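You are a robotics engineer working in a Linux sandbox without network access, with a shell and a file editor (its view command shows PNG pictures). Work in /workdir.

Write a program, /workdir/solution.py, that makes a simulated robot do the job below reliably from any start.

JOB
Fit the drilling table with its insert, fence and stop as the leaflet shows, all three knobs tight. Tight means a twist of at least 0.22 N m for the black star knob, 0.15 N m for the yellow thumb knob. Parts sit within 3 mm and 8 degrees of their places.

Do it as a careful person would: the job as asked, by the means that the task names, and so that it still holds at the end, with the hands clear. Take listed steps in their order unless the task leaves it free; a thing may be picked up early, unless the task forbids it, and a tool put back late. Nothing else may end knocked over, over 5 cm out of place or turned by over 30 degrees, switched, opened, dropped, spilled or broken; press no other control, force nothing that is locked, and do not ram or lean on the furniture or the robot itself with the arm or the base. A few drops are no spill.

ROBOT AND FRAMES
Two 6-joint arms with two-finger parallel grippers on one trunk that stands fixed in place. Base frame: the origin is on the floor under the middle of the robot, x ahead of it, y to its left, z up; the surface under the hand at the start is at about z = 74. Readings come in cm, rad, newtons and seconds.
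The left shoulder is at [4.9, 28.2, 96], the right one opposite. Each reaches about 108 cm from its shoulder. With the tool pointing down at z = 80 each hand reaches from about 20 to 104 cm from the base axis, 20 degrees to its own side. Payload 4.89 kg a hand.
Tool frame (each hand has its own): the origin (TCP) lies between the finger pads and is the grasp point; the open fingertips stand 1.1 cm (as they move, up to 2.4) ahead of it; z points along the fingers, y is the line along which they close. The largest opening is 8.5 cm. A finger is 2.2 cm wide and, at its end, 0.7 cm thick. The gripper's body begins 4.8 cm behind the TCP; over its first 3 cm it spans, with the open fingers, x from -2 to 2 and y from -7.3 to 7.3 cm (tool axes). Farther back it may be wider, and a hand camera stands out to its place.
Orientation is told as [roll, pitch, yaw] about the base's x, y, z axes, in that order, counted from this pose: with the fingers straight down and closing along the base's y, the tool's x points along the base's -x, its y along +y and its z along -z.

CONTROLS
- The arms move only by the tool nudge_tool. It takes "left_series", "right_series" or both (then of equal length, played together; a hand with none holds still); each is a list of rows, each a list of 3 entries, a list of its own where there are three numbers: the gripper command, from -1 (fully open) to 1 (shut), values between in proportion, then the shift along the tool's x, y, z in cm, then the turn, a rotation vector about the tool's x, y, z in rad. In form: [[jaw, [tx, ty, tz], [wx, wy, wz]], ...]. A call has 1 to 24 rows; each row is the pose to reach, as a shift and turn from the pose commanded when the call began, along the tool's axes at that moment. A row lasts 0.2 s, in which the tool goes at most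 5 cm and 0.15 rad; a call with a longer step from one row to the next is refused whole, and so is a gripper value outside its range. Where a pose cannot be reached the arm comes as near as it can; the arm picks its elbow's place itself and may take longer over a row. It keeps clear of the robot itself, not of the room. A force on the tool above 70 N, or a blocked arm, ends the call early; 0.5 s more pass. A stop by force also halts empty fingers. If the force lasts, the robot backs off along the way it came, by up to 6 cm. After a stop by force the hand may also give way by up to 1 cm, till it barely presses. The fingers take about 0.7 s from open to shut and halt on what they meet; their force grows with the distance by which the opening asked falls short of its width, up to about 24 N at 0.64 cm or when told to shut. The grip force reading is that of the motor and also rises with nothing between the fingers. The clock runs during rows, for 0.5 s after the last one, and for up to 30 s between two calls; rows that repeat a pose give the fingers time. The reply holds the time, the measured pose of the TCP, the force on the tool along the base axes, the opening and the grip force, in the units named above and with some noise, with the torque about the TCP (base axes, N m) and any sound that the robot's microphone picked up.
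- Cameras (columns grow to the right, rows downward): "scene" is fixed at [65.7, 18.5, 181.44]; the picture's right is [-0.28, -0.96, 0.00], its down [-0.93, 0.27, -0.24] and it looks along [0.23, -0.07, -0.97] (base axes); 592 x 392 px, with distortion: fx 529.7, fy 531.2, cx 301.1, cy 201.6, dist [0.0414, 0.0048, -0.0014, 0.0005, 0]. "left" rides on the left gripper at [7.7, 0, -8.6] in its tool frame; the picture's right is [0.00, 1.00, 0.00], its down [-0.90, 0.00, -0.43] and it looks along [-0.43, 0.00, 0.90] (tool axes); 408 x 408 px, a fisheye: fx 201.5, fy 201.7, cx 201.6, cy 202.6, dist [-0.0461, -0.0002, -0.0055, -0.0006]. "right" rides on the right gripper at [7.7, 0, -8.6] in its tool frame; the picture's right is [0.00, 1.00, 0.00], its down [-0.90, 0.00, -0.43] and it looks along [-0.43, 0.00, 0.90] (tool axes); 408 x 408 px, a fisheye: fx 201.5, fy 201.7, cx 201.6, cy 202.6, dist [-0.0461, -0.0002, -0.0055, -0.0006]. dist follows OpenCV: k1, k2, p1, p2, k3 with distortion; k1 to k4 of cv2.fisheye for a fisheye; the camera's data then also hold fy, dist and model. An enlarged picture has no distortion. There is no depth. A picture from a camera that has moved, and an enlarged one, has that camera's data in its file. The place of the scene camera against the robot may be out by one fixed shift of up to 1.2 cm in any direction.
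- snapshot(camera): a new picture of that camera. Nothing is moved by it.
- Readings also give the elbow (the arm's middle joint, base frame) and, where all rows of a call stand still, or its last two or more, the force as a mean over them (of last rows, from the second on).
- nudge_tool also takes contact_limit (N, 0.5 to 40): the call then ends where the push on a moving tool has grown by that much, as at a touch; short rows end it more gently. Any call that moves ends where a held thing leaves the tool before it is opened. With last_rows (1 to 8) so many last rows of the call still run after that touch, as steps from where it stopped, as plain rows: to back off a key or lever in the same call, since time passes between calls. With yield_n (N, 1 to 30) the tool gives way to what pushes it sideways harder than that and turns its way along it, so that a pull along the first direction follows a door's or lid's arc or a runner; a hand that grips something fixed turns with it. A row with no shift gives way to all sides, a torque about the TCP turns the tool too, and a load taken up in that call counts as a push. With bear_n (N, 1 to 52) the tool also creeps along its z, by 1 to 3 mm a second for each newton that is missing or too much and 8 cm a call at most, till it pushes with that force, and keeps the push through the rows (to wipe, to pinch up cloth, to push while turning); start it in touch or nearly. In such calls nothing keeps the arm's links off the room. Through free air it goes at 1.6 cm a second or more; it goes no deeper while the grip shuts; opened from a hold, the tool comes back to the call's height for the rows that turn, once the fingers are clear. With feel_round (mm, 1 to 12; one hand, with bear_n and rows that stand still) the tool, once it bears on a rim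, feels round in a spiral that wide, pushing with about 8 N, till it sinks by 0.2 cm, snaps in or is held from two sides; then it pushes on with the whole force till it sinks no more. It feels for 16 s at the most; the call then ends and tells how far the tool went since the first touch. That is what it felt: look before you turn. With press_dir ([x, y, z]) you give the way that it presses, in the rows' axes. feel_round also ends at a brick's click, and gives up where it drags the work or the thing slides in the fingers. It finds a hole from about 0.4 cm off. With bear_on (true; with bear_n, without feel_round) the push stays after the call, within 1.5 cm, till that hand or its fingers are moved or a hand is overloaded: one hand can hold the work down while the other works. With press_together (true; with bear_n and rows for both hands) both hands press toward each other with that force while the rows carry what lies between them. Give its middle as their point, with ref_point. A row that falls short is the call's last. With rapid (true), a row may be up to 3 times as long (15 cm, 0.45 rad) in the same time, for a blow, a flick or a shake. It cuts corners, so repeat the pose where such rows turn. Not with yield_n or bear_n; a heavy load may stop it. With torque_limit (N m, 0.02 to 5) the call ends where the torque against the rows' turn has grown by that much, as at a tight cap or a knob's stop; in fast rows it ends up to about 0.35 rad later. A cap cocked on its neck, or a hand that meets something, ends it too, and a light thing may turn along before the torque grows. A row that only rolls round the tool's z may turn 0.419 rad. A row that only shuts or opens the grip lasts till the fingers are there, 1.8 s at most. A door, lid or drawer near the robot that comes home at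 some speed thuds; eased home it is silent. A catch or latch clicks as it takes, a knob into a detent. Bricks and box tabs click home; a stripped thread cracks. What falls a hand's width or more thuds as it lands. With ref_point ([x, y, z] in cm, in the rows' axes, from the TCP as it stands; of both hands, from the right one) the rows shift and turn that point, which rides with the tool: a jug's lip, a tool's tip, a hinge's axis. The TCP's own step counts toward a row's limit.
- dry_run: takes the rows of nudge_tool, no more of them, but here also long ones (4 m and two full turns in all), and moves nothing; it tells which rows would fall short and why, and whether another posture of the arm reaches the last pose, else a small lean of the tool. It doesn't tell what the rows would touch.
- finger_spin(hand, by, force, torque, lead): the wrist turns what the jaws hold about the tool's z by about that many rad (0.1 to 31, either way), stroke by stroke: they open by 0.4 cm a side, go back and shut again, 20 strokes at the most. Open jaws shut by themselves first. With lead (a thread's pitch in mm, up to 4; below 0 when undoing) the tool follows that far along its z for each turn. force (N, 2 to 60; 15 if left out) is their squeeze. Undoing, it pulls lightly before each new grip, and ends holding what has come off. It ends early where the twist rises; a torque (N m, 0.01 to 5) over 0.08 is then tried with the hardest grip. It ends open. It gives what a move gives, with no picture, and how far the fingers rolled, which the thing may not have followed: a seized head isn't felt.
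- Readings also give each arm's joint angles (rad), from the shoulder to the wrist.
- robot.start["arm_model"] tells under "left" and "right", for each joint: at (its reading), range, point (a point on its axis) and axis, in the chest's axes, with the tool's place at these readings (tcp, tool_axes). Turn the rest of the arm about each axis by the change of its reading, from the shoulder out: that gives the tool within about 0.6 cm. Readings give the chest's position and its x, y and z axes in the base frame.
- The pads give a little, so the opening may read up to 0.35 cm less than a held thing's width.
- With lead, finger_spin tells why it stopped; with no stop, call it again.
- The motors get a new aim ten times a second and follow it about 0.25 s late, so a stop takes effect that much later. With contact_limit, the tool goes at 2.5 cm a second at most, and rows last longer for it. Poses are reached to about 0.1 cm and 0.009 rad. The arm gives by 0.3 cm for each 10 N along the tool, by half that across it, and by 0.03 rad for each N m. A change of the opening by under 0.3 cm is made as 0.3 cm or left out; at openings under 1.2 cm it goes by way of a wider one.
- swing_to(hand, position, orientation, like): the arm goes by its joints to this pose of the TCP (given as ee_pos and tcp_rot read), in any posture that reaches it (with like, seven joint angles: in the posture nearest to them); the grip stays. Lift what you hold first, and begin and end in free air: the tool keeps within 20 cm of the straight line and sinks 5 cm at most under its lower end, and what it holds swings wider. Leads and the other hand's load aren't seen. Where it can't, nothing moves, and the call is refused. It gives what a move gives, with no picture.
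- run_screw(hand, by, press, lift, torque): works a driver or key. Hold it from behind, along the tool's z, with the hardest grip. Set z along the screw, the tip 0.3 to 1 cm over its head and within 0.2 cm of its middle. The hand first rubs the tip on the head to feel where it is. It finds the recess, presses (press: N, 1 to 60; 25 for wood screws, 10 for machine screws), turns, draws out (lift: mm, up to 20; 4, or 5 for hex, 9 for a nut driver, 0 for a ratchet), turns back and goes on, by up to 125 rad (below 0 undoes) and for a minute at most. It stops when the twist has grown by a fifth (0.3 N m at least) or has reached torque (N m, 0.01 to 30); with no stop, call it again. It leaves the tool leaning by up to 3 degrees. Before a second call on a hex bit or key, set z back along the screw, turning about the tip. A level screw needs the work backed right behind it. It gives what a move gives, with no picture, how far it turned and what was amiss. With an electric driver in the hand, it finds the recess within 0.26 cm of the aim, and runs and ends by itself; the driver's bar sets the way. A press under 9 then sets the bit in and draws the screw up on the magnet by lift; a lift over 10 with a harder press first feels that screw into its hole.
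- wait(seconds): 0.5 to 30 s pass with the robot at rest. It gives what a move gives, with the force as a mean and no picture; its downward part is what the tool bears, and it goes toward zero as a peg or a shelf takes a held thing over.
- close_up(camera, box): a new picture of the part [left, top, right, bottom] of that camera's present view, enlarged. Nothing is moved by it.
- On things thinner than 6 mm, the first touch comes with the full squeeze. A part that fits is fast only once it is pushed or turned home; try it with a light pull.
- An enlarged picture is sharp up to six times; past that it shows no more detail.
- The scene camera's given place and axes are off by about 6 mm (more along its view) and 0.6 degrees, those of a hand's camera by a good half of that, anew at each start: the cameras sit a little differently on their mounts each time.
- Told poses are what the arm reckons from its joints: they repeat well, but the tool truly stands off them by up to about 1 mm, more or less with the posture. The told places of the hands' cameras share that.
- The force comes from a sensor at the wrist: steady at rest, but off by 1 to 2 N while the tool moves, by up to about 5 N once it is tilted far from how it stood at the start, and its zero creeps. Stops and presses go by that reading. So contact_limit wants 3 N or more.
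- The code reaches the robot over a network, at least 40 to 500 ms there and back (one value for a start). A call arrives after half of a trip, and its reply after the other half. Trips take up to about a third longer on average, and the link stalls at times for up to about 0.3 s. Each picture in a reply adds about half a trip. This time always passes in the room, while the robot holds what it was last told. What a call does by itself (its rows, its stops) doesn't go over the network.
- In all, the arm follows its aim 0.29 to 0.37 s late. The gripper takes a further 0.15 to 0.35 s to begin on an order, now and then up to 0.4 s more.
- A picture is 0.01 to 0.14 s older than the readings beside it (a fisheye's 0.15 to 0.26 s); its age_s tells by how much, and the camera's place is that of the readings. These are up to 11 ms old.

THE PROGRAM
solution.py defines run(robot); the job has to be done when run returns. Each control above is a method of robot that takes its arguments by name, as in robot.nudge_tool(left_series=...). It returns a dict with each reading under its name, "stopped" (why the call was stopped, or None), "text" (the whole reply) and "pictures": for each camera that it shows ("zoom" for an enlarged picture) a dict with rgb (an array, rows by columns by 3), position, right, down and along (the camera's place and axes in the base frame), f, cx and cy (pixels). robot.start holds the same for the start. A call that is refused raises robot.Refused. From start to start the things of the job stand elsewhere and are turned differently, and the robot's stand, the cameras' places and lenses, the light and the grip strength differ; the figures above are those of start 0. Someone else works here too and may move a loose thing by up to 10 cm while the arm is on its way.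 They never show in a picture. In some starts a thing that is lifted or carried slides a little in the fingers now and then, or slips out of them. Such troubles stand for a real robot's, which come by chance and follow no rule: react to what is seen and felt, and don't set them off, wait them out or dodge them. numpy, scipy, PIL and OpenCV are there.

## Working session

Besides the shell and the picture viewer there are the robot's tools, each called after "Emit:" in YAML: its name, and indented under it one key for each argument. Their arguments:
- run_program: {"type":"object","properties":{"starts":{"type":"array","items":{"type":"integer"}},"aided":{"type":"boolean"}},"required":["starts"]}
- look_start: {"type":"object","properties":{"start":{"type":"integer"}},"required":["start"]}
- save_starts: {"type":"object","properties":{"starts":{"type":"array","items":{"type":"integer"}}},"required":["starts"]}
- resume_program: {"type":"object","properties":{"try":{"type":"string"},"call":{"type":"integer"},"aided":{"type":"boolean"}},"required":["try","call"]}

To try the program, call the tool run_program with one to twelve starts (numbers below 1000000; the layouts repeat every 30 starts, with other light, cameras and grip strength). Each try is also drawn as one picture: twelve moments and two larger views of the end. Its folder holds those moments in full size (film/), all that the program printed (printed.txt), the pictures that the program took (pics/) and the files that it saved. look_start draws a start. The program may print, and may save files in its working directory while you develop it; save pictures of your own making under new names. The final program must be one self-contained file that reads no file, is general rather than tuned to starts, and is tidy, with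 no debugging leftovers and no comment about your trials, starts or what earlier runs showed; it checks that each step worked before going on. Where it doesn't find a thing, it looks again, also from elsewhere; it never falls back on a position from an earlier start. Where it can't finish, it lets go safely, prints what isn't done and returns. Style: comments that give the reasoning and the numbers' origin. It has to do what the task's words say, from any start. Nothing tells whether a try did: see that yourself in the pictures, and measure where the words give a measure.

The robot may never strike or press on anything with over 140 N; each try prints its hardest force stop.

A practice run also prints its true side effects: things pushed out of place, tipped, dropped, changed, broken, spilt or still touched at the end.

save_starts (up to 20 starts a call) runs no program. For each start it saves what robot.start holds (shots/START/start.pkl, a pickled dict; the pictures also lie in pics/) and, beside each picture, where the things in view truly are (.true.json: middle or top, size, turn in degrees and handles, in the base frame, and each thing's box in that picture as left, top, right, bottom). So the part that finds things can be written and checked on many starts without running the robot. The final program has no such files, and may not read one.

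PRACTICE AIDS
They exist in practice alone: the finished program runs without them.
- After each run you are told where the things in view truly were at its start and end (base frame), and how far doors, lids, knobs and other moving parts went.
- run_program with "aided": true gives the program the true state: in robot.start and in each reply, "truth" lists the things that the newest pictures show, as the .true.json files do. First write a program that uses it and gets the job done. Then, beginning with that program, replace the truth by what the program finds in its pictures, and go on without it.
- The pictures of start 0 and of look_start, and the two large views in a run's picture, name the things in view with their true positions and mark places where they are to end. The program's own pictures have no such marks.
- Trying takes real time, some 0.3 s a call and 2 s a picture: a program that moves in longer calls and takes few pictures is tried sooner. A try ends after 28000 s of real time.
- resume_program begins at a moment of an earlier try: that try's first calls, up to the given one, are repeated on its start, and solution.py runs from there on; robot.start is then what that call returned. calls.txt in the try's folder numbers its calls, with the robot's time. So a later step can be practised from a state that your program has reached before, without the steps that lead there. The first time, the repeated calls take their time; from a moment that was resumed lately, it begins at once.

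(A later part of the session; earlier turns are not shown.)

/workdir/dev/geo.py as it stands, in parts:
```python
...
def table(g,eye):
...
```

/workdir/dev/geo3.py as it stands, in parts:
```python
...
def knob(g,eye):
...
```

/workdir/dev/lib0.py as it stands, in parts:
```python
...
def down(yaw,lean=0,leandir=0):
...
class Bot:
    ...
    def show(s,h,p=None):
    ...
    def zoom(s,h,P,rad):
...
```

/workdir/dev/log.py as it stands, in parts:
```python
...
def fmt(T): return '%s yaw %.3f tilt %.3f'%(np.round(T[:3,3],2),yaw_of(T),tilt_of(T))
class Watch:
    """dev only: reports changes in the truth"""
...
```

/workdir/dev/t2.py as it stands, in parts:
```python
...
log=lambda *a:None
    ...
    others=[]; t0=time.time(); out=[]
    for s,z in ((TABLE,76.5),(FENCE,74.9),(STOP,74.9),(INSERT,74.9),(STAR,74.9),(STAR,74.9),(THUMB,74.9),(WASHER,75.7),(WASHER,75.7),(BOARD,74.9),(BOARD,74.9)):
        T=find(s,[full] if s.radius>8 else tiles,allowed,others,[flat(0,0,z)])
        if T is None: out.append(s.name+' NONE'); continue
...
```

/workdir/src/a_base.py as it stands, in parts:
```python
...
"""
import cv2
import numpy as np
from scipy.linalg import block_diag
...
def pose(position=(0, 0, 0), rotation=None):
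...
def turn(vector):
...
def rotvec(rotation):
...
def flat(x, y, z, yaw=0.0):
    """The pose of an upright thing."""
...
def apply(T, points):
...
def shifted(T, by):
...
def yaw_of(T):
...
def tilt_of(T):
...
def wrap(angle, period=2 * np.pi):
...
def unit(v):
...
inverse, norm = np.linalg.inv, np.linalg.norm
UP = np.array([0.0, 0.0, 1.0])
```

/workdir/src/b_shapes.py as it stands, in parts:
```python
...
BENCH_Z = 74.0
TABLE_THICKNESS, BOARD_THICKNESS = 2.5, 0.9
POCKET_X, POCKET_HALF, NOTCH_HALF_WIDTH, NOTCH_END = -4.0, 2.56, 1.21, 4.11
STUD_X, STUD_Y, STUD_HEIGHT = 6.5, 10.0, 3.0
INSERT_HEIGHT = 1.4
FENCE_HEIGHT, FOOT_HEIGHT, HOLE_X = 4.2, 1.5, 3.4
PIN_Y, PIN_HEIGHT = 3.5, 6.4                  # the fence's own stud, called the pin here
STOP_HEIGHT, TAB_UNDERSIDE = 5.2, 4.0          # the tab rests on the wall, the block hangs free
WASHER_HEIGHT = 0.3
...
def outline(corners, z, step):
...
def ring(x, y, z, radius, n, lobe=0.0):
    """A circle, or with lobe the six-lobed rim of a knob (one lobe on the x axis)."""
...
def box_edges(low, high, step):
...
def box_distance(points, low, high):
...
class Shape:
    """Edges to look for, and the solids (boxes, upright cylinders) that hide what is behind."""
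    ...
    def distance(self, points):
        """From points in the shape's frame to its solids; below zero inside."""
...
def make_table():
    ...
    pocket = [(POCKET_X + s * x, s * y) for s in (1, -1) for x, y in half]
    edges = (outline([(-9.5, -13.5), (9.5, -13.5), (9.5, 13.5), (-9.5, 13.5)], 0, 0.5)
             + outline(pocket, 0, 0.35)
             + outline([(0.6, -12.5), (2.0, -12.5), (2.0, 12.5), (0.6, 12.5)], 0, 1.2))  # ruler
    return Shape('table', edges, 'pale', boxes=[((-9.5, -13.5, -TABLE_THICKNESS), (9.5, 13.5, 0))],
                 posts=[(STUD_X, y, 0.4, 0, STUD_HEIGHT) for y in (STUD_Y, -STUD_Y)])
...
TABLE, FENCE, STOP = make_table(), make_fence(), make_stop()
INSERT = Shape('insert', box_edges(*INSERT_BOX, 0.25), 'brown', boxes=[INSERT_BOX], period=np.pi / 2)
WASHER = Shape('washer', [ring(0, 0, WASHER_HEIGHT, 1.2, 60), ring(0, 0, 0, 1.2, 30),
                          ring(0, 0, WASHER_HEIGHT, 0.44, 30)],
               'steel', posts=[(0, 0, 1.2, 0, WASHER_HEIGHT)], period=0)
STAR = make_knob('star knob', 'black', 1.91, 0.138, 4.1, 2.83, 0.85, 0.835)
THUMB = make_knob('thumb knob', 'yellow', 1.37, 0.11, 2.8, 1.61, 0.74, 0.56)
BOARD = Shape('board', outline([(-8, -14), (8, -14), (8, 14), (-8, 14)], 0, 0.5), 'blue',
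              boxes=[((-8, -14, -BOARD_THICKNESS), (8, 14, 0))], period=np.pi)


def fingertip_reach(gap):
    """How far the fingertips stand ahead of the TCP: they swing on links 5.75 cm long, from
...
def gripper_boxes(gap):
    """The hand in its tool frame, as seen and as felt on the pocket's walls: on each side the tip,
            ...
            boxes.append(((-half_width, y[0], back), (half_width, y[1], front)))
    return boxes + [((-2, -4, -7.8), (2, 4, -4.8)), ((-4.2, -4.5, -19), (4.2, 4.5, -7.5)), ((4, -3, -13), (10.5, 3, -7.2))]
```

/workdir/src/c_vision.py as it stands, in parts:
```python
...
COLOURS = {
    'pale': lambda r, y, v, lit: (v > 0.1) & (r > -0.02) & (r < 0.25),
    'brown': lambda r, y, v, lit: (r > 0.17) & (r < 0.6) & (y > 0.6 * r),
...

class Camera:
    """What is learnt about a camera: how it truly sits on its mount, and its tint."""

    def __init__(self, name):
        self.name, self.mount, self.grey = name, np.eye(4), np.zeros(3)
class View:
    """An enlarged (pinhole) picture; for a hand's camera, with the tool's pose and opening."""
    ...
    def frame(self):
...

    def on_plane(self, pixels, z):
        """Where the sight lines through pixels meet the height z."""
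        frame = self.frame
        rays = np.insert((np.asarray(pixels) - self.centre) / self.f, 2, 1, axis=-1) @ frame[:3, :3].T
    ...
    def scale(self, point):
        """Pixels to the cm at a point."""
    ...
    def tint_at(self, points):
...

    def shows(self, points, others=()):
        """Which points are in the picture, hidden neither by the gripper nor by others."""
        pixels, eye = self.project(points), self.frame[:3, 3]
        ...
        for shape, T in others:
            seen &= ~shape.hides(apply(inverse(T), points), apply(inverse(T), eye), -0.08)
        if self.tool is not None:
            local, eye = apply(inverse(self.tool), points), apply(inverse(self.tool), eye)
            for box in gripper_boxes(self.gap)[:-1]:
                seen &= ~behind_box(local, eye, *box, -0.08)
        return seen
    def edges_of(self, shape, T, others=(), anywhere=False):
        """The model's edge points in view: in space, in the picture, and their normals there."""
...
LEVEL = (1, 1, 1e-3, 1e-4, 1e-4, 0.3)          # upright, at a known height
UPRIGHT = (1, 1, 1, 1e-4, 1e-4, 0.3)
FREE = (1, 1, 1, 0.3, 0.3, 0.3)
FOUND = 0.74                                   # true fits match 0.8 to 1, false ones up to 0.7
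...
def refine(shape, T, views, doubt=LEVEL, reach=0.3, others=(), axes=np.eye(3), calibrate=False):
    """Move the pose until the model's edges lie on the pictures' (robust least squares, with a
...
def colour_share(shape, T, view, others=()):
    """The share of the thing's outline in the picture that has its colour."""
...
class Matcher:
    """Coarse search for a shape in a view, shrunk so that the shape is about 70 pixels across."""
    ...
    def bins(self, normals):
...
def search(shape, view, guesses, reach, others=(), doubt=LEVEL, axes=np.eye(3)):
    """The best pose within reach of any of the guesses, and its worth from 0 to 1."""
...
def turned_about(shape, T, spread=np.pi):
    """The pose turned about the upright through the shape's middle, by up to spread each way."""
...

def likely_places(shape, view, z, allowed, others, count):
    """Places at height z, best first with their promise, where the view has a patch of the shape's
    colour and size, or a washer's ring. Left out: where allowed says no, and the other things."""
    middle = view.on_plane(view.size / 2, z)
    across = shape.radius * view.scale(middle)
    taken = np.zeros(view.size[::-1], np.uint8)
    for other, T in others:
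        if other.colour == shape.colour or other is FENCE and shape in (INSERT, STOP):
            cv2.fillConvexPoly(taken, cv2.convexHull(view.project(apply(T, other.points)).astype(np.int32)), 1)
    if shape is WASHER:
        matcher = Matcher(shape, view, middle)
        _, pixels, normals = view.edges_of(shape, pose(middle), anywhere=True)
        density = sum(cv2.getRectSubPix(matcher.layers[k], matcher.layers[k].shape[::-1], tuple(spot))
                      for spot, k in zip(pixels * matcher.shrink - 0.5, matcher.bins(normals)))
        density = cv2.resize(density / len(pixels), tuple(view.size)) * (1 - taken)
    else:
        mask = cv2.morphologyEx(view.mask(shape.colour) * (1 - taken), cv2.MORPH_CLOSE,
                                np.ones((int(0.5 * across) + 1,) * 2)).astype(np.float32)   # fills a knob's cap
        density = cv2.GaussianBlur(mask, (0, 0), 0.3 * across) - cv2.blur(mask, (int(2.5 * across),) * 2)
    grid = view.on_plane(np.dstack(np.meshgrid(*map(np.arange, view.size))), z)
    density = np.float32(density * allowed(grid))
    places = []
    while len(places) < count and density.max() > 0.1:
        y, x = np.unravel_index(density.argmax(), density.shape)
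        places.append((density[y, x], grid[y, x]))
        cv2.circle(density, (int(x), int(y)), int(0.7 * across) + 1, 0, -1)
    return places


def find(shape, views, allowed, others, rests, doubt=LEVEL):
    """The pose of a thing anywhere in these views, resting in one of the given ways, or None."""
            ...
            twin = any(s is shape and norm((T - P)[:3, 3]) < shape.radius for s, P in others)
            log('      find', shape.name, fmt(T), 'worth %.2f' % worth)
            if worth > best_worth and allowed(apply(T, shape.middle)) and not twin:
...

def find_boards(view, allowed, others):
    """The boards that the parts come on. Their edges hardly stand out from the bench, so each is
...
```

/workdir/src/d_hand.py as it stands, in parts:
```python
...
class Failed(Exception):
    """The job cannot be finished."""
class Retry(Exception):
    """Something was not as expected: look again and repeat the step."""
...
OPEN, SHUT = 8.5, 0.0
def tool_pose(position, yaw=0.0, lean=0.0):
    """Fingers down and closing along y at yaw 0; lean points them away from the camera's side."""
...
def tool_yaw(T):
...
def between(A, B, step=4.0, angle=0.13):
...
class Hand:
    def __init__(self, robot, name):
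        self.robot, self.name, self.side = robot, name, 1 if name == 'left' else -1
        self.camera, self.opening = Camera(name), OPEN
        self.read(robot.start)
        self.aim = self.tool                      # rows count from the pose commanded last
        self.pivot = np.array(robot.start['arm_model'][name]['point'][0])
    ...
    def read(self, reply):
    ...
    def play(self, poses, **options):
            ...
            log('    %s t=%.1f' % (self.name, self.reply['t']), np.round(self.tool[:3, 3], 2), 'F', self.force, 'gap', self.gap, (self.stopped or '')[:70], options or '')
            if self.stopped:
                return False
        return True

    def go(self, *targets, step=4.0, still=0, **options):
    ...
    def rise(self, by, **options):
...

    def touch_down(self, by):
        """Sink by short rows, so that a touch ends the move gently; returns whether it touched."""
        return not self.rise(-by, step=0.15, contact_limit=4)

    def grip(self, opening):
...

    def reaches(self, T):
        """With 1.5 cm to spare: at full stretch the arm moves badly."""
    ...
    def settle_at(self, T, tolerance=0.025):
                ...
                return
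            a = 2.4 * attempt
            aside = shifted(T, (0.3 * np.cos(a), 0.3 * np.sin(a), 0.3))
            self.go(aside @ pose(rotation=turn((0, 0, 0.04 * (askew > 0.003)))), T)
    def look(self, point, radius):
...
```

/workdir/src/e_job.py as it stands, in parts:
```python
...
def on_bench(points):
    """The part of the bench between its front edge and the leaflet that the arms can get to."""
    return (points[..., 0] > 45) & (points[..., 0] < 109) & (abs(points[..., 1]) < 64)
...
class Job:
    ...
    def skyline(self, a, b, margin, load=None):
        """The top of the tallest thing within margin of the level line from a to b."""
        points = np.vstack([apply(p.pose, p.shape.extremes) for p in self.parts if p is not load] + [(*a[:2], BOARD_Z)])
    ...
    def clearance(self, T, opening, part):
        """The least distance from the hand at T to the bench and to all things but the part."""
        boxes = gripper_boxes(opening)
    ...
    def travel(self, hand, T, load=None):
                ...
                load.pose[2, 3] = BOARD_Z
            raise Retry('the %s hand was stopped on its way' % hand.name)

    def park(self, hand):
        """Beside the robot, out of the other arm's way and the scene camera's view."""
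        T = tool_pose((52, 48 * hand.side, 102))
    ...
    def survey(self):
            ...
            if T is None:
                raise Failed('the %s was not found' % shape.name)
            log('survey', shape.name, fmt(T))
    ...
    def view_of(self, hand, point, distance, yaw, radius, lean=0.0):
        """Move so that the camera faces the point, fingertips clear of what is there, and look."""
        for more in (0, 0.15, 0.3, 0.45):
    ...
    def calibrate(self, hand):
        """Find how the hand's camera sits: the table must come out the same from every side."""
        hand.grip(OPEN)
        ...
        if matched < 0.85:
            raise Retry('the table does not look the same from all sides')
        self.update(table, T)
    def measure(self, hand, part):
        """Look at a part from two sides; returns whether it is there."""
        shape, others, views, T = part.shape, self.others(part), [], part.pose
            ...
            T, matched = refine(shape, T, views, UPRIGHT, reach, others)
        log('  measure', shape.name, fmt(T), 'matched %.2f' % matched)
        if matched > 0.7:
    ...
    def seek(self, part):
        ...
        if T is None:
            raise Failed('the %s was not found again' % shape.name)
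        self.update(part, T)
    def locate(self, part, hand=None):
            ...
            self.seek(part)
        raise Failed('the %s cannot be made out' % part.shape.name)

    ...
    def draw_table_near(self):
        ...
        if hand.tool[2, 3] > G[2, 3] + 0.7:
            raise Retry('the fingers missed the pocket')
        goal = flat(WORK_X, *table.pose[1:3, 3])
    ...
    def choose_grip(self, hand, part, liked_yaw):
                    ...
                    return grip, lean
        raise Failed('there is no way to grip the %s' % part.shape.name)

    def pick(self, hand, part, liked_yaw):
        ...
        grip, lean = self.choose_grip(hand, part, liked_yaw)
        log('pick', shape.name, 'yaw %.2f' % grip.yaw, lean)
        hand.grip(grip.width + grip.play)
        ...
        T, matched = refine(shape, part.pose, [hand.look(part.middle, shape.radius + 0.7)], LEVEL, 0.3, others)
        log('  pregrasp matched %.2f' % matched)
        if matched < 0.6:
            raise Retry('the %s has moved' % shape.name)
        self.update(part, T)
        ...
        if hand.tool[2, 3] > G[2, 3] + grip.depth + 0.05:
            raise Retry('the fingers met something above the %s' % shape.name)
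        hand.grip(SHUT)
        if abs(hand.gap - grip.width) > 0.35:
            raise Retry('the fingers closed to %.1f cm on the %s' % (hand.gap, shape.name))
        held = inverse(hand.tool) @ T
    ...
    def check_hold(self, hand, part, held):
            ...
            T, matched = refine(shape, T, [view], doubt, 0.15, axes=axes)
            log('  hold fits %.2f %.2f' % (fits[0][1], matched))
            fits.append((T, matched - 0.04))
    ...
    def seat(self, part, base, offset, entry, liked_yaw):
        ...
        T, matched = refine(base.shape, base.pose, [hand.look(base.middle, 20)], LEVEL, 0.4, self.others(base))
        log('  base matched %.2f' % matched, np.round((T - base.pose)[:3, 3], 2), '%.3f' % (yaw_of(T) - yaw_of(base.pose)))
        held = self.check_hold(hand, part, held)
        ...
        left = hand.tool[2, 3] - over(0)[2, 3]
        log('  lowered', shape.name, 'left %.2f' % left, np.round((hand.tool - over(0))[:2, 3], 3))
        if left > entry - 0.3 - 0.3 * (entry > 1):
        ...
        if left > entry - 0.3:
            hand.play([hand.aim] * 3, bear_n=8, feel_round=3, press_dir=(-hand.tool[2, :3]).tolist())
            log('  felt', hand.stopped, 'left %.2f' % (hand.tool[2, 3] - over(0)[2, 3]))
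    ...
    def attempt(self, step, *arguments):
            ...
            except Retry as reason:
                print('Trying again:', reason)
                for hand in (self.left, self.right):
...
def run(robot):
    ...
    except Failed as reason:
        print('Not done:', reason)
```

View /workdir/pics/m1.png

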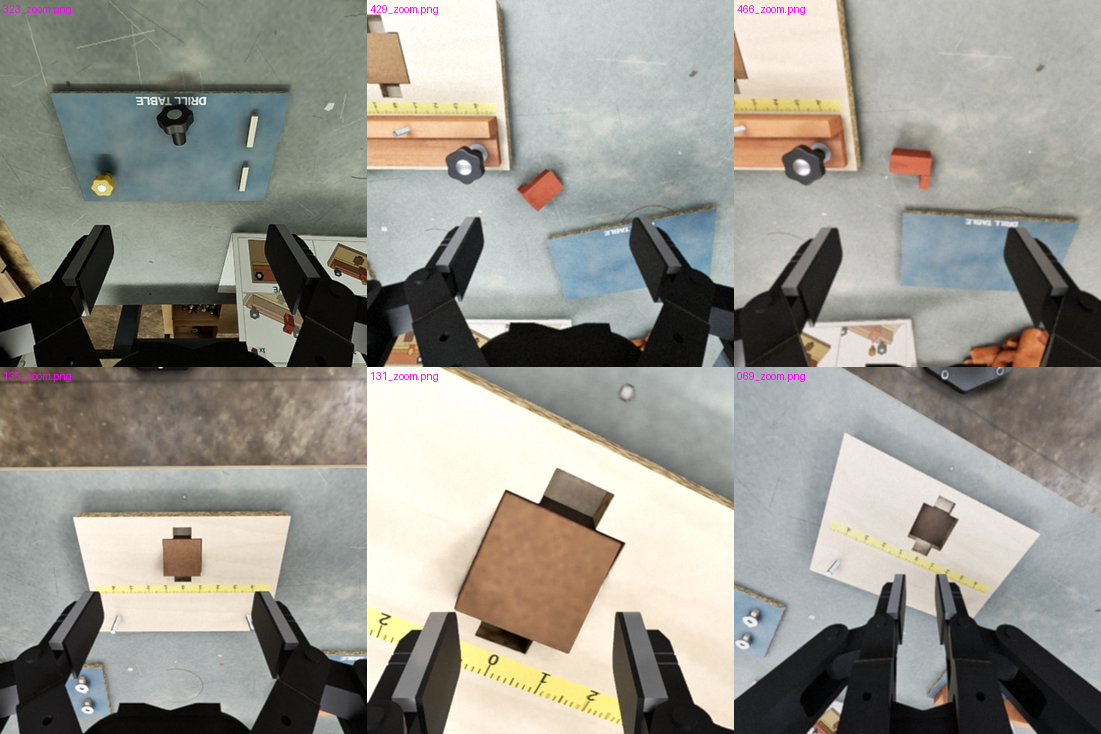

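```bash
cd /workdir; grep "^grey" runs/022_start8/log.txt; cat > dev/t5.py <<'E'
exec(open('/workdir/dev/load.py').read())
import json
fs=sorted(glob.glob('runs/022_start8/pics/*zoom.png'))
for f in fs[10:24]:
    p=json.load(open(f[:-3]+'json')); p['rgb']=cv2.imread(f)[...,::-1]
    v=View(p,Camera('x'))
    out=[]
    for X in (85.7,65):
        tab=np.array([(X+x,8.9+y,76.5) for x in (-8,-6,-2,4) for y in (-11,-8,-5,5,8,11)])
        out.append(np.round(np.median(v.tint_at(tab),0),2) if v.shows(tab).sum()>5 else None)
    ben=np.array([(x,y,74) for x in range(52,76,3) for y in (-12,-9,26,29)])
    print(f[-12:],out,np.round(np.median(v.tint_at(ben),0),2) if v.shows(ben).sum()>3 else None)
E
python3 dev/t5.py; grep -n "twist\|spin" runs/020_start1/printed.txt | cut -c1-220
```

```text
grey scene [-0.07195568 -0.02173901  5.127666  ]
grey left [-0.03535366 -0.01365733  5.3506722 ]
grey right [2.0027161e-05 6.1371326e-03 5.3744373e+00]
grey scene [-0.06645584 -0.0193572   5.1024213 ]
018_zoom.png [array([0.  , 0.  , 5.57], dtype=float32), array([-0.03, -0.02,  5.41], dtype=float32)] [-0.03 -0.02  5.2 ]
022_zoom.png [array([0.03, 0.03, 5.46], dtype=float32), None] None
025_zoom.png [array([0.01, 0.03, 5.56], dtype=float32), None] None
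030_zoom.png [array([0.03, 0.03, 5.5 ], dtype=float32), None] None
033_zoom.png [array([0.03, 0.03, 5.47], dtype=float32), array([-0.03, -0.02,  5.28], dtype=float32)] [-0.03 -0.02  4.77]
050_zoom.png [array([-0.03, -0.01,  5.23], dtype=float32), array([0.04, 0.04, 5.52], dtype=float32)] [-0.05 -0.01  5.21]
053_zoom.png [array([-0.02, -0.01,  5.36], dtype=float32), array([0.05, 0.05, 5.5 ], dtype=float32)] [-0.04 -0.01  5.24]
057_zoom.png [array([-0.03, -0.01,  5.38], dtype=float32), array([0.  , 0.04, 5.57], dtype=float32)] [-0.03 -0.01  5.35]
060_zoom.png [array([-0.04, -0.02,  5.25], dtype=float32), array([0.  , 0.  , 5.57], dtype=float32)] [-0.03 -0.01  5.33]
064_zoom.png [array([-0.03, -0.01,  5.24], dtype=float32), array([0.  , 0.03, 5.57], dtype=float32)] [-0.03 -0.01  5.35]
069_zoom.png [array([-0.04, -0.02,  5.22], dtype=float32), array([0.03, 0.03, 5.44], dtype=float32)] [-0.04 -0.02  5.22]
074_zoom.png [array([-0.04, -0.02,  5.32], dtype=float32), array([0.03, 0.03, 5.53], dtype=float32)] [-0.04 -0.02  5.3 ]
077_zoom.png [array([-0.04, -0.02,  5.15], dtype=float32), array([0.03, 0.03, 5.44], dtype=float32)] [-0.04 -0.01  5.21]
082_zoom.png [array([-0.04, -0.01,  5.29], dtype=float32), array([0.03, 0.03, 5.49], dtype=float32)] [-0.04 -0.01  5.25]
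349:  spin t=534 [71.42 18.91 83.94] yaw -2.077 tilt 0.011 17.802 7 None
351:  spin t=605 [71.44 19.03 83.64] yaw -2.073 tilt 0.007 15.708 6 None
352:   STOP #313 finger_spin the twist at the wrist rose to the torque asked for
353:  spin t=643 [71.45 18.9  83.64] yaw 0.525 tilt 0.021 4.363 4 the twist at the wrist rose to the torque asked for
356:  twist [-0.13, 0.0, 0.21]
358:  twist [-0.25, -0.1, 0.33]
360:  twist [0.07, 0.14, 0.48]
400:  spin t=767 [71.39 -1.22 83.79] yaw -2.257 tilt 0.004 17.977 7 None
402:  spin t=835 [71.4  -1.2  83.43] yaw -2.239 tilt 0.000 15.708 6 None
403:   STOP #352 finger_spin the twist at the wrist rose to the torque asked for
404:  spin t=872 [71.39 -1.22 83.29] yaw 0.475 tilt 0.011 4.363 4 the twist at the wrist rose to the torque asked for
407:  twist [0.54, 0.35, 0.04]
409:  twist [-0.25, -0.12, 0.35]
411:  twist [-0.16, -0.07, 0.45]
526:  spin t=1104 [68.06 12.36 86.13] yaw -2.082 tilt 0.003 17.802 7 None
527:  spin t=1169 [68.06 12.37 85.91] yaw -2.075 tilt 0.014 15.708 6 None
529:   STOP #459 finger_spin the twist at the wrist rose to the torque asked for
530:  spin t=1206 [68.   12.35 85.85] yaw 0.571 tilt 0.019 4.363 4 the twist at the wrist rose to the torque asked for
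533:  twist [0.26, 0.26, 0.16]
535:  twist [-0.13, -0.03, 0.23]
537:  twist [-0.21, 0.15, 0.22]
```

```bash
cd /workdir; mkdir -p old; cp -r src old/src_022; python3 - <<'E'
p='src/b_shapes.py'; s=open(p).read()
s=s.replace("""              boxes=[((-8, -14, -BOARD_THICKNESS), (8, 14, 0))], period=np.pi)
""","""              boxes=[((-8, -14, -BOARD_THICKNESS), (8, 14, 0))], period=np.pi)
RISER_BOX = (-2, -0.4, -RISER_HEIGHT), (2, 0.4, 0)        # the rib that a washer comes on
RISER = Shape('riser', box_edges(*RISER_BOX, 0.5), 'pale', boxes=[RISER_BOX], period=np.pi)
""")
s=s.replace("TABLE_THICKNESS, BOARD_THICKNESS = 2.5, 0.9","TABLE_THICKNESS, BOARD_THICKNESS, RISER_HEIGHT = 2.5, 0.9, 0.8\nTABLE_HALF_DEPTH, TABLE_HALF_WIDTH = 9.5, 13.5")
s=s.replace("""    edges = (outline([(-9.5, -13.5), (9.5, -13.5), (9.5, 13.5), (-9.5, 13.5)], 0, 0.5)
""","""    d, w = TABLE_HALF_DEPTH, TABLE_HALF_WIDTH
    edges = (outline([(-d, -w), (d, -w), (d, w), (-d, w)], 0, 0.5)
""")
s=s.replace("boxes=[((-9.5, -13.5, -TABLE_THICKNESS), (9.5, 13.5, 0))],","boxes=[((-d, -w, -TABLE_THICKNESS), (d, w, 0))],")
s=s.replace("""    the pad's holder and the linkage; then the body up to the wrist, and last the camera.\"\"\"""","""    the pad's holder and the linkage; then the body, the wrist, and last the camera.\"\"\"""")
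s=s.replace("""    return boxes + [((-2, -4, -7.8), (2, 4, -4.8)), ((-4.2, -4.5, -19), (4.2, 4.5, -7.5)), ((4, -3, -13), (10.5, 3, -7.2))]""",
"""    return boxes + [((-2, -4, -7.8), (2, 4, -4.8)), ((-4.2, -4.5, -19), (4.2, 4.5, -7.5)),
                    ((-7, -7, -33), (7, 7, -19)), ((4, -3, -13), (10.5, 3, -7.2))]""")
open(p,'w').write(s)

p='src/c_vision.py'; s=open(p).read()
s=s.replace("'pale': lambda r, y, v, lit: (v > 0.1) &","'pale': lambda r, y, v, lit: (v > 0.1 - 0.3 * lit) &")
s=s.replace("for box in gripper_boxes(self.gap)[:-1]:","for box in gripper_boxes(self.gap)[:-2]:")
s=s.replace("""    def on_plane(self, pixels, z):
        \"\"\"Where the sight lines through pixels meet the height z.\"\"\"
""","""    def on_plane(self, pixels, z):
        \"\"\"Where the sight lines through the pixels meet the height z.\"\"\"
""")
# candidates: leave out the gripper and the other things
old=s[s.index("def likely_places"):s.index("def find(shape")]
new='''def likely_places(shape, view, z, allowed, others, count):
    """Places at height z, best first with their promise, where the view has a patch of the shape's
    colour and size, or a washer's ring. Left out: where allowed says no, and things of like colour."""
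    middle = view.on_plane(view.size / 2, z)
    across = shape.radius * view.scale(middle)
    grid = view.on_plane(np.dstack(np.meshgrid(*map(np.arange, view.size))), z)
    alike = [(s, T) for s, T in others if s.colour == shape.colour or {s.colour, shape.colour} <= WOODS]
    free = view.shows(grid[::2, ::2].reshape(-1, 3), alike, 0.25).reshape(grid[::2, ::2].shape[:2])
    free = cv2.resize(free.astype(np.uint8), tuple(view.size))
    if shape is WASHER:
        matcher = Matcher(shape, view, middle)
        _, pixels, normals = view.edges_of(shape, pose(middle), anywhere=True)
        density = sum(cv2.getRectSubPix(matcher.layers[k], matcher.layers[k].shape[::-1], tuple(spot))
                      for spot, k in zip(pixels * matcher.shrink - 0.5, matcher.bins(normals)))
        density = cv2.resize(density / len(pixels), tuple(view.size)) * free
    else:
        mask = cv2.morphologyEx(view.mask(shape.colour) * free, cv2.MORPH_CLOSE,
                                np.ones((int(0.5 * across) + 1,) * 2)).astype(np.float32)   # fills a knob's cap
        density = cv2.GaussianBlur(mask, (0, 0), 0.3 * across) - cv2.blur(mask, (int(2.5 * across),) * 2)
    density = np.float32(density * allowed(grid))
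    places = []
    while len(places) < count and density.max() > 0.1:
        y, x = np.unravel_index(density.argmax(), density.shape)
        places.append((density[y, x], grid[y, x]))
        cv2.circle(density, (int(x), int(y)), int(0.7 * across) + 1, 0, -1)
    return places


'''
s=s.replace(old,new)
s=s.replace("""    def shows(self, points, others=()):
        \"\"\"Which points are in the picture, hidden neither by the gripper nor by others.\"\"\"""","""    def shows(self, points, others=(), margin=0.08):
        \"\"\"Which points are in the picture, hidden neither by the gripper nor by others.\"\"\"""")
s=s.replace("apply(inverse(T), eye), -0.08)","apply(inverse(T), eye), -margin)").replace("*box, -0.08)","*box, -margin)")
s=s.replace("""}


class Camera:""","""}
WOODS = {'brown', 'wood', 'red'}               # in shade, these can be taken for one another


class Camera:""")
s=s.replace("""def find_boards(""",'''def crossing(views, points):
    """The point nearest to the sight lines from each view to its point."""
    across = [np.eye(3) - np.outer(*[unit(p - view.frame[:3, 3])] * 2) for view, p in zip(views, points)]
    return np.linalg.solve(sum(across) + 1e-3 * np.eye(3),
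                           sum(A @ p for A, p in zip(across, points)) + 1e-3 * np.mean(points, axis=0))


def find_tumbled(shape, views, middle, others):
    """The pose of a thing near middle that may lie any way up, and its worth. Turns from all over
    are tried in one view; the best are varied ever less, and placed by all views together."""
    matchers, random = [Matcher(shape, view, middle) for view in views], np.random.default_rng(0)
    reach, fine = 0.4 * shape.radius + 0.5, min(1.0, 4 / shape.radius)

    def rotated(T, rotation):
        return pose(apply(T, shape.middle), rotation @ T[:3, :3]) @ pose(-shape.middle)

    def sighted(T):
        scores, poses = zip(*(matcher.slide(T, reach, others) for matcher in matchers))
        there = crossing(views, [apply(P, shape.middle) for P in poses])
        return sum(scores), shifted(T, there - apply(T, shape.middle))

    def best(count, scored):
        return [T for _, T in sorted(scored, key=lambda s: -s[0])[:count]]

    upright = pose(middle - shape.middle)
    # 1500 random turns leave gaps of about 0.2 rad; a symmetric thing needs fewer.
    turns = Rotation.random(100 + int(1400 * shape.period / (2 * np.pi)), random_state=0).as_matrix()
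    guesses = turned_about(shape, upright) + [rotated(upright, R) for R in turns]
    guesses = best(8, map(sighted, best(50, (matchers[0].slide(T, reach) for T in guesses))))
    for spread in (0.15 * fine, 0.07 * fine):
        varied = [rotated(T, turn(random.normal(0, spread, 3))) for T in guesses for _ in range(8)]
        guesses = best(6, map(sighted, guesses + varied))
    results = []
    for T in guesses:
        for narrowed in (0.5, 0.2):
            T, matched = refine(shape, T, views, FREE, narrowed, others)
        colour = np.mean([colour_share(shape, T, view, others) for view in views])
        results.append((T, matched * min(1.0, 0.4 + 1.5 * colour)))
    return max(results, key=lambda r: r[1])


def find_boards(''')
open(p,'w').write(s)

p='src/d_hand.py'; s=open(p).read()
s=s.replace("""        self.camera, self.opening = Camera(name), OPEN
""","""        self.camera, self.opening = Camera(name), OPEN
        self.load, self.held, self.width = None, None, None     # a part, its pose in the tool, its width
""")
s=s.replace("""            if self.stopped:
                return False
        return True
""","""            self.check_load()
            if self.stopped:
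                return False
        return True

    def check_load(self):
        part = self.load
        if part is None:
            return
        part.pose = self.tool @ self.held
        if 'left the tool' in (self.stopped or '') or self.gap < self.width - 0.8:
            self.load, part.lost = None, True
            raise Retry('the %s slipped out of the fingers' % part.shape.name)
""")
s=s.replace("""    def touch_down(self, by):
        \"\"\"Sink by short rows, so that a touch ends the move gently; returns whether it touched.\"\"\"
        return not self.rise(-by, step=0.15, contact_limit=4)
""","""    def feel_to(self, T):
        \"\"\"Move by short rows, so that a touch ends the move gently; returns whether it touched.\"\"\"
        return not self.go(T, step=0.15, contact_limit=4)

    def press_down(self, force, **options):
        self.play([self.aim] * 4, bear_n=force, press_dir=(-self.aim[2, :3]).tolist(), **options)
""")
s=s.replace("""    def reaches(self, T):""","""    def release(self, by):
        self.load = None
        self.grip(self.gap + by)

    def reaches(self, T):""")
s=s.replace("""        Step aside and come back until the level error and the yaw are small.\"\"\"""","""        Step up and towards the robot and come back, until the level error and the yaw are small.\"\"\"""")
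s=s.replace("""            a = 2.4 * attempt
            aside = shifted(T, (0.3 * np.cos(a), 0.3 * np.sin(a), 0.3))""","""            a = wrap(1.9 * attempt, np.pi)
            aside = shifted(T, (-0.3 * np.cos(a), 0.3 * np.sin(a), 0.3))""")
open(p,'w').write(s)
E
cat > src/e_grips.py <<'E'


# -------------------------------------------------------------------------- grips and fits

class Grip:
    """Pads on two faces, width apart, about a point of the part; yaw is the tool's in the part's
    frame. The fingertips go depth past the point, or spare less if they meet something first."""

    def __init__(self, point, yaw, width, depth, spare=0.8, play=1.0):
        self.point, self.yaw, self.width, self.depth, self.spare = point, yaw, width, depth, spare
        self.opening = width + play

    def tool(self, T, lean, short=0.0):
        return T @ tool_pose(self.point, self.yaw, lean) @ pose((0, 0, self.depth - short - fingertip_reach(self.width)))


def turns(count, first=0.0):
    return first + np.arange(count) * 2 * np.pi / count


# Grips to fit a part with. They are as deep as its place allows, since it may slide in the fingers.
# The insert is best taken along the pocket's notches; across them, its lower half must stay free.
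FITTING_GRIPS = {
    INSERT: [Grip((0, 0, 0.8), yaw, 5.0, 0.55, 0.5, 0.7) for yaw in turns(2, np.pi / 2)]
            + [Grip((0, 0, 1.0), yaw, 5.0, 0.35, 0.2, 0.7) for yaw in turns(2)],
    FENCE: [Grip((0, 0, 3.0), yaw, 1.8, 1.2, play=1.2) for yaw in turns(2, np.pi / 2)],
    WASHER: [Grip((0, 0, 0.15), yaw, 2.4, 0.65) for yaw in turns(8)],
    STAR: [Grip((0, 0, 3.45), yaw, 3.8, 1.6) for yaw in turns(6)],
    THUMB: [Grip((0, 0, 2.2), yaw, 2.75, 1.4) for yaw in turns(6)],
    STOP: [Grip((-2.4, 0, 4.2), 0, 3.4, 1.0)],
}
# Grips for a part that has fallen over or is hemmed in, to stand it on a free bit of the bench.
RESCUE_GRIPS = {
    INSERT: [Grip(turn((0, 0, yaw)) @ (along, 0, 0.9), yaw, 5.0, 0.5, 0.4, 0.7)
             for along in (0, 1.4, -1.4, 2.1, -2.1) for yaw in turns(4)],
    FENCE: [Grip((0, y, 3.4), yaw, 1.8, 1.0, 0.6) for y in (0, -3) for yaw in turns(2, np.pi / 2)],
    WASHER: [Grip((0, 0, 0.15), yaw, 2.4, 0.65, play=0.6) for yaw in turns(24)],
    STAR: [Grip((0, 0, 3.45), yaw, 3.8 + 0.3 * (k % 2), 1.0, 0.5) for k, yaw in enumerate(turns(12))],
    THUMB: [Grip((0, 0, 2.2), yaw, 2.75 + 0.2 * (k % 2), 0.8, 0.5) for k, yaw in enumerate(turns(12))],
    STOP: [Grip((-2.2, 0, z), yaw, 3.4, 0.9, 0.5) for z in (3.2, 4.2, 1.8) for yaw in turns(2)]
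          + [Grip((-1.13, 0, 4.5), yaw, 4.45, 0.9, 0.5) for yaw in turns(2, np.pi / 2)],
}

# entry: how far above its place a part meets the stud or the pocket. slack: how far above it the
# part may be let go, where the fingers cannot follow. yaw, lean: the tool's liked turn and most
# lean. standoff: the stop's block comes down this far in front of the wall, whose edge would catch it.
Fit = namedtuple('Fit', 'entry slack yaw lean standoff', defaults=(0.0, 0.3, 0.0))
FITS = {
    INSERT: Fit(INSERT_HEIGHT, 0.9, np.pi / 2, 0.0),
    FENCE: Fit(STUD_HEIGHT, 0.3, np.pi / 2, 0.0),
    WASHER: Fit(STUD_HEIGHT - FOOT_HEIGHT, 0.9),
    STAR: Fit(0.5, 0.22),
    STOP: Fit(PIN_HEIGHT - FENCE_HEIGHT, 0.3, standoff=0.6),
    THUMB: Fit(0.4, 0.2),
}
# travel: from where a knob rests on the thread's start to its seat. pitch: mm, M8 and M6.
# tight: what the job asks, in N m. torque: what is applied, well above that and short of stripping.
Thread = namedtuple('Thread', 'travel pitch tight torque')
THREADS = {STAR: Thread(0.7, 1.25, 0.22, 0.38), THUMB: Thread(0.6, 1.0, 0.15, 0.28)}
E
rm src/e_job.py; cat > src/f_job.py <<'E'


# -------------------------------------------------------------------------------------- job

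BOARD_Z, TABLE_Z = BENCH_Z + BOARD_THICKNESS, BENCH_Z + TABLE_THICKNESS
WORK_X = 65.0          # with the table's middle here, either hand reaches every stud upright
MOST_YAW = 2.4         # of the tool: the wrist has to be able to turn on from there


def on_bench(points):
    """The part of the bench between its front edge and the leaflet that the arms can get to."""
    return (points[..., 0] > 45) & (points[..., 0] < 106) & (abs(points[..., 1]) < 64)


class Part:
    def __init__(self, shape, T):
        self.shape, self.pose = shape, T
        self.base = None         # what it is fitted to, and moves with
        self.seen_by = None      # the hand that measured it since it was last touched
        self.lost = False

    @property
    def middle(self):
        return apply(self.pose, self.shape.middle)

    @property
    def extremes(self):
        return apply(self.pose, self.shape.extremes)


class Bench:
    """Knows where everything is, finds it again, and moves the hands about without touching it."""

    def __init__(self, robot):
        self.robot, self.scene, self.parts = robot, Camera('scene'), []
        self.left, self.right = self.hands = Hand(robot, 'left'), Hand(robot, 'right')

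    def others(self, part):
        return [(p.shape, p.pose) for p in self.parts if p is not part and not p.lost]

    def update(self, part, T):
        log('  update', part.shape.name, fmt(T), 'by', np.round((T - part.pose)[:3, 3], 3))
        for p in self.parts:
            if p.base is part:
                self.update(p, T @ inverse(part.pose) @ p.pose)
        part.pose = T

    # ---------------------------------------------------------------------------- moving

    def skyline(self, a, b, margin, load=None):
        """The top of the tallest thing within margin of the level line from a to b."""
        points = np.vstack([p.extremes for p in self.parts if p is not load] + [(*a[:2], BOARD_Z)])
        offsets, way = points[:, :2] - a[:2], (b - a)[:2]
        share = np.clip(offsets @ way / (way @ way + 1e-6), 0, 1)
        return points[norm(offsets - share[:, None] * way, axis=1) < margin, 2].max()

    def clearance(self, T, opening, part):
        """The least distance from the hand at T to the bench and to all things but the part."""
        boxes, points = gripper_boxes(opening), apply(T, gripper_points(opening))
        gaps = [points[:, 2].min() - BENCH_Z]
        for shape, P in self.others(part):
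            if gaps[0] > 0 and norm((P - T)[:3, 3]) < shape.radius + 30:
                local = apply(inverse(T) @ P, shape.extremes)
                gaps.append(shape.distance(apply(inverse(P), points)).min())
                gaps += [box_distance(local, *box).min() for box in boxes]
        return min(gaps)

    def travel(self, hand, T):
        """Up, across and down to T, with hand and load 1.5 cm clear of everything known."""
        body = gripper_points(hand.opening)
        if hand.load:
            body = np.vstack([body, apply(hand.held, hand.load.shape.extremes)])
        path = [hand.aim] + between(hand.aim, T)
        below = max(-(body @ P[2, :3]).min() for P in path)
        lean = max(np.sqrt(1 - min(P[2, 2] ** 2, 1)) for P in path)
        margin = (4 + hand.load.shape.radius if hand.load else 12) + 20 * max(lean - 0.3, 0)
        height = self.skyline(hand.aim[:3, 3], T[:3, 3], margin, hand.load) + below + 1.5
        start, end = (shifted(P, max(height - P[2, 3], 0) * UP) for P in (hand.aim, T))
        way = [start] if start[2, 3] > hand.aim[2, 3] else []
        if end[2, 3] > T[2, 3] + 0.5:            # down among things, which may have been moved
            arrived = hand.go(*way, end) and hand.go(T, step=0.5, still=2, contact_limit=7)
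        else:
            arrived = hand.go(*way, T, still=3)
        if not arrived:
            raise Retry('the %s hand was stopped on its way' % hand.name)

    def park(self, hand):
        """Beside the robot, out of the other arm's way and the scene camera's view."""
        T = tool_pose((52, 48 * hand.side, 102))
        if norm((hand.aim - T)[:3, 3]) > 1:
            hand.go(shifted(hand.aim, max(0, 94 - hand.aim[2, 3]) * UP), T)

    def use(self, hand):
        self.park(self.right if hand is self.left else self.left)
        return hand

    def hand_for(self, point):
        return self.use(self.left if point[1] > 3 else self.right)

    # --------------------------------------------------------------------------- looking

    def learn_grey(self, view, centre):
        """The camera's tint, from the bare front part of the bench."""
        grid = np.array([(centre[0] + x, centre[1] + y, BENCH_Z) for x in range(-12, 13, 2) for y in range(-30, 31, 2)])
        view.camera.grey = np.median(view.tint_at(grid), axis=0)
        log('grey', view.camera.name, view.camera.grey)

    def scene_view(self, corner=(0, 0), share=1.0):
        size = np.array(self.robot.start['pictures']['scene']['rgb'].shape[1::-1])
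        box = np.r_[corner * size, np.add(corner, share) * size].astype(int).tolist()
        return View(self.robot.close_up(camera='scene', box=box)['pictures']['zoom'], self.scene)

    def overviews(self):
        """Sets of views of the whole bench: the scene camera's, whole and in overlapping tiles
        enlarged 2.4 times; then, for as long as more are wanted, the hands' from place to place."""
        for hand in self.hands:
            self.park(hand)
        yield [self.scene_view()] + [self.scene_view((u, v), 0.42) for u in (0, 0.29, 0.58) for v in (0, 0.29, 0.58)]
        for x, y in ((90, 42), (90, 12), (64, 12), (64, 42), (90, -18), (90, -42), (64, -42), (64, -18)):
            point = np.array([x, y, BOARD_Z])
            yield [self.view_of(self.hand_for(point), point, 36, 0, 24)]

    def view_of(self, hand, point, distance, yaw, radius, lean=0.0):
        """Move so that the camera faces the point, fingertips clear of what is there, and look."""
        for more in (0, 0.15, 0.3, 0.45):
            T = hand.viewpoint(point, distance, yaw, lean + more)
            short = self.skyline(T[:3, 3], T[:3, 3], 8) + 4.0 - T[2, 3]
            T = hand.viewpoint(point, distance + 1.3 * max(short, 0), yaw, lean + more)
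            if hand.reaches(T):
                break
        self.travel(hand, T)
        return hand.look(point, radius)

    def survey(self, wanted):
        """Find the wanted things, each standing upright at about its given height."""
        for hand in self.hands:
            below = np.array([hand.tool[0, 3] + 4, hand.tool[1, 3], BENCH_Z])
            self.learn_grey(hand.look(below, 14), below)
            self.park(hand)
        whole = self.scene_view()
        self.learn_grey(whole, (62, 0))
        found = [None] * len(wanted)
        for views in self.overviews():
            for k, (shape, z) in enumerate(wanted):
                if found[k] is None:
                    suited = views[:1] if shape.radius > 8 else views[1:] or views
                    T = find(shape, suited, on_bench, self.others(None), flat(0, 0, z))
                    if T is not None:
                        log('survey', shape.name, fmt(T))
                        found[k] = Part(shape, T)
                        self.parts.append(found[k])
            if all(found):
                break
        else:
            raise Failed('the %s was not found' % wanted[found.index(None)][0].name)
        for T in find_boards(whole, on_bench, self.others(None)):
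            risers = [flat(*p.pose[:3, 3], yaw_of(T)) for p in found if p.shape is WASHER and norm((p.pose - T)[:2, 3]) < 16]
            self.parts += [Part(BOARD, T)] + [Part(RISER, R) for R in risers]
        return found

    def calibrate(self, hand, table):
        """Find how the hand's camera sits: the table must come out the same from every side."""
        self.use(hand).grip(OPEN)
        if table.lost:
            self.seek(table)
        middle, others = apply(table.pose, (-1, 0, 0)), self.others(table)
        views = [self.view_of(hand, middle, 25, yaw, 17, lean)
                 for yaw, lean in ((-1.5, 0), (-0.7, 0.3), (0, 0), (0.7, -0.3), (1.5, 0))]
        hand.camera.mount = np.eye(4)
        T = search(TABLE, views[2], turned_about(TABLE, table.pose, 0.07), 3, others)[0]
        for reach in (1.0, 0.5, 0.2):
            T, matched = refine(TABLE, T, views, LEVEL, reach, others, calibrate=True)
        log('calib', hand.name, fmt(T), matched, np.round(hand.camera.mount[:3, 3], 2), np.round(rotvec(hand.camera.mount[:3, :3]), 4))
        if matched < 0.85:
            hand.camera.mount, table.lost = np.eye(4), True
            raise Retry('the table does not look the same from all sides')
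        self.update(table, T)
        table.seen_by = hand

    def measure(self, hand, part):
        """Look at a part from two sides; returns whether it is there."""
        shape, others, views, T = part.shape, self.others(part), [], part.pose
        doubt = LEVEL if shape is TABLE or part.base else UPRIGHT
        for yaw, room in ((0.45, 3.5), (-0.45, 1.5)):
            views.append(self.view_of(hand, apply(T, shape.middle), 16 + 0.65 * shape.radius, yaw, shape.radius + room))
            T, worth = search(shape, views[-1], turned_about(shape, T, 0.1), room - 0.5, others, doubt)
            log('  measure', shape.name, fmt(T), 'worth %.2f' % worth)
            if worth < 0.55:
                return False
        for reach in (0.5, 0.15):
            T, matched = refine(shape, T, views, doubt, reach, others)
        if doubt is UPRIGHT:                     # it may have come to rest aslant
            aslant, better = refine(shape, refine(shape, T, views, FREE, 0.5, others)[0], views, FREE, 0.15, others)
            log('  aslant', fmt(aslant), 'matched %.2f' % better)
            if better > matched + 0.06 or (tilt_of(T) > 0.05 and better >= matched):
                T, matched = aslant, better
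        log('  measure', shape.name, fmt(T), 'matched %.2f' % matched)
        if matched > 0.68:
            self.update(part, T)
            part.seen_by = hand
        return matched > 0.68

    def make_out(self, part, place):
        """Look at a place from three sides; returns whether the part lies there, any way up."""
        shape, others, hand = part.shape, self.others(part), self.hand_for(place)
        views, sightings = [], []
        for yaw in (0, 0.9, -0.9):
            views.append(self.view_of(hand, place, 19 + 0.65 * shape.radius, yaw, shape.radius + 4))
            near = likely_places(shape, views[-1], place[2], lambda p: norm(p - place, axis=-1) < shape.radius + 2, others, 1)
            if not near and len(views) == 1:
                return False
            sightings.append(near[0][1] if near else place)
            place = crossing(views, sightings)
            place[2] = np.clip(place[2], BENCH_Z, BENCH_Z + 10)
        T, worth = find_tumbled(shape, views, place, others)
        log('  make out', shape.name, fmt(T), np.round(apply(T, shape.middle), 2), 'from', np.round(place, 1), 'worth %.2f' % worth)
        if worth < 0.62 or apply(T, shape.extremes)[:, 2].min() < BENCH_Z - 0.5:
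            return False
        # Of the poses that look the same, keep the one nearest to how the part stood.
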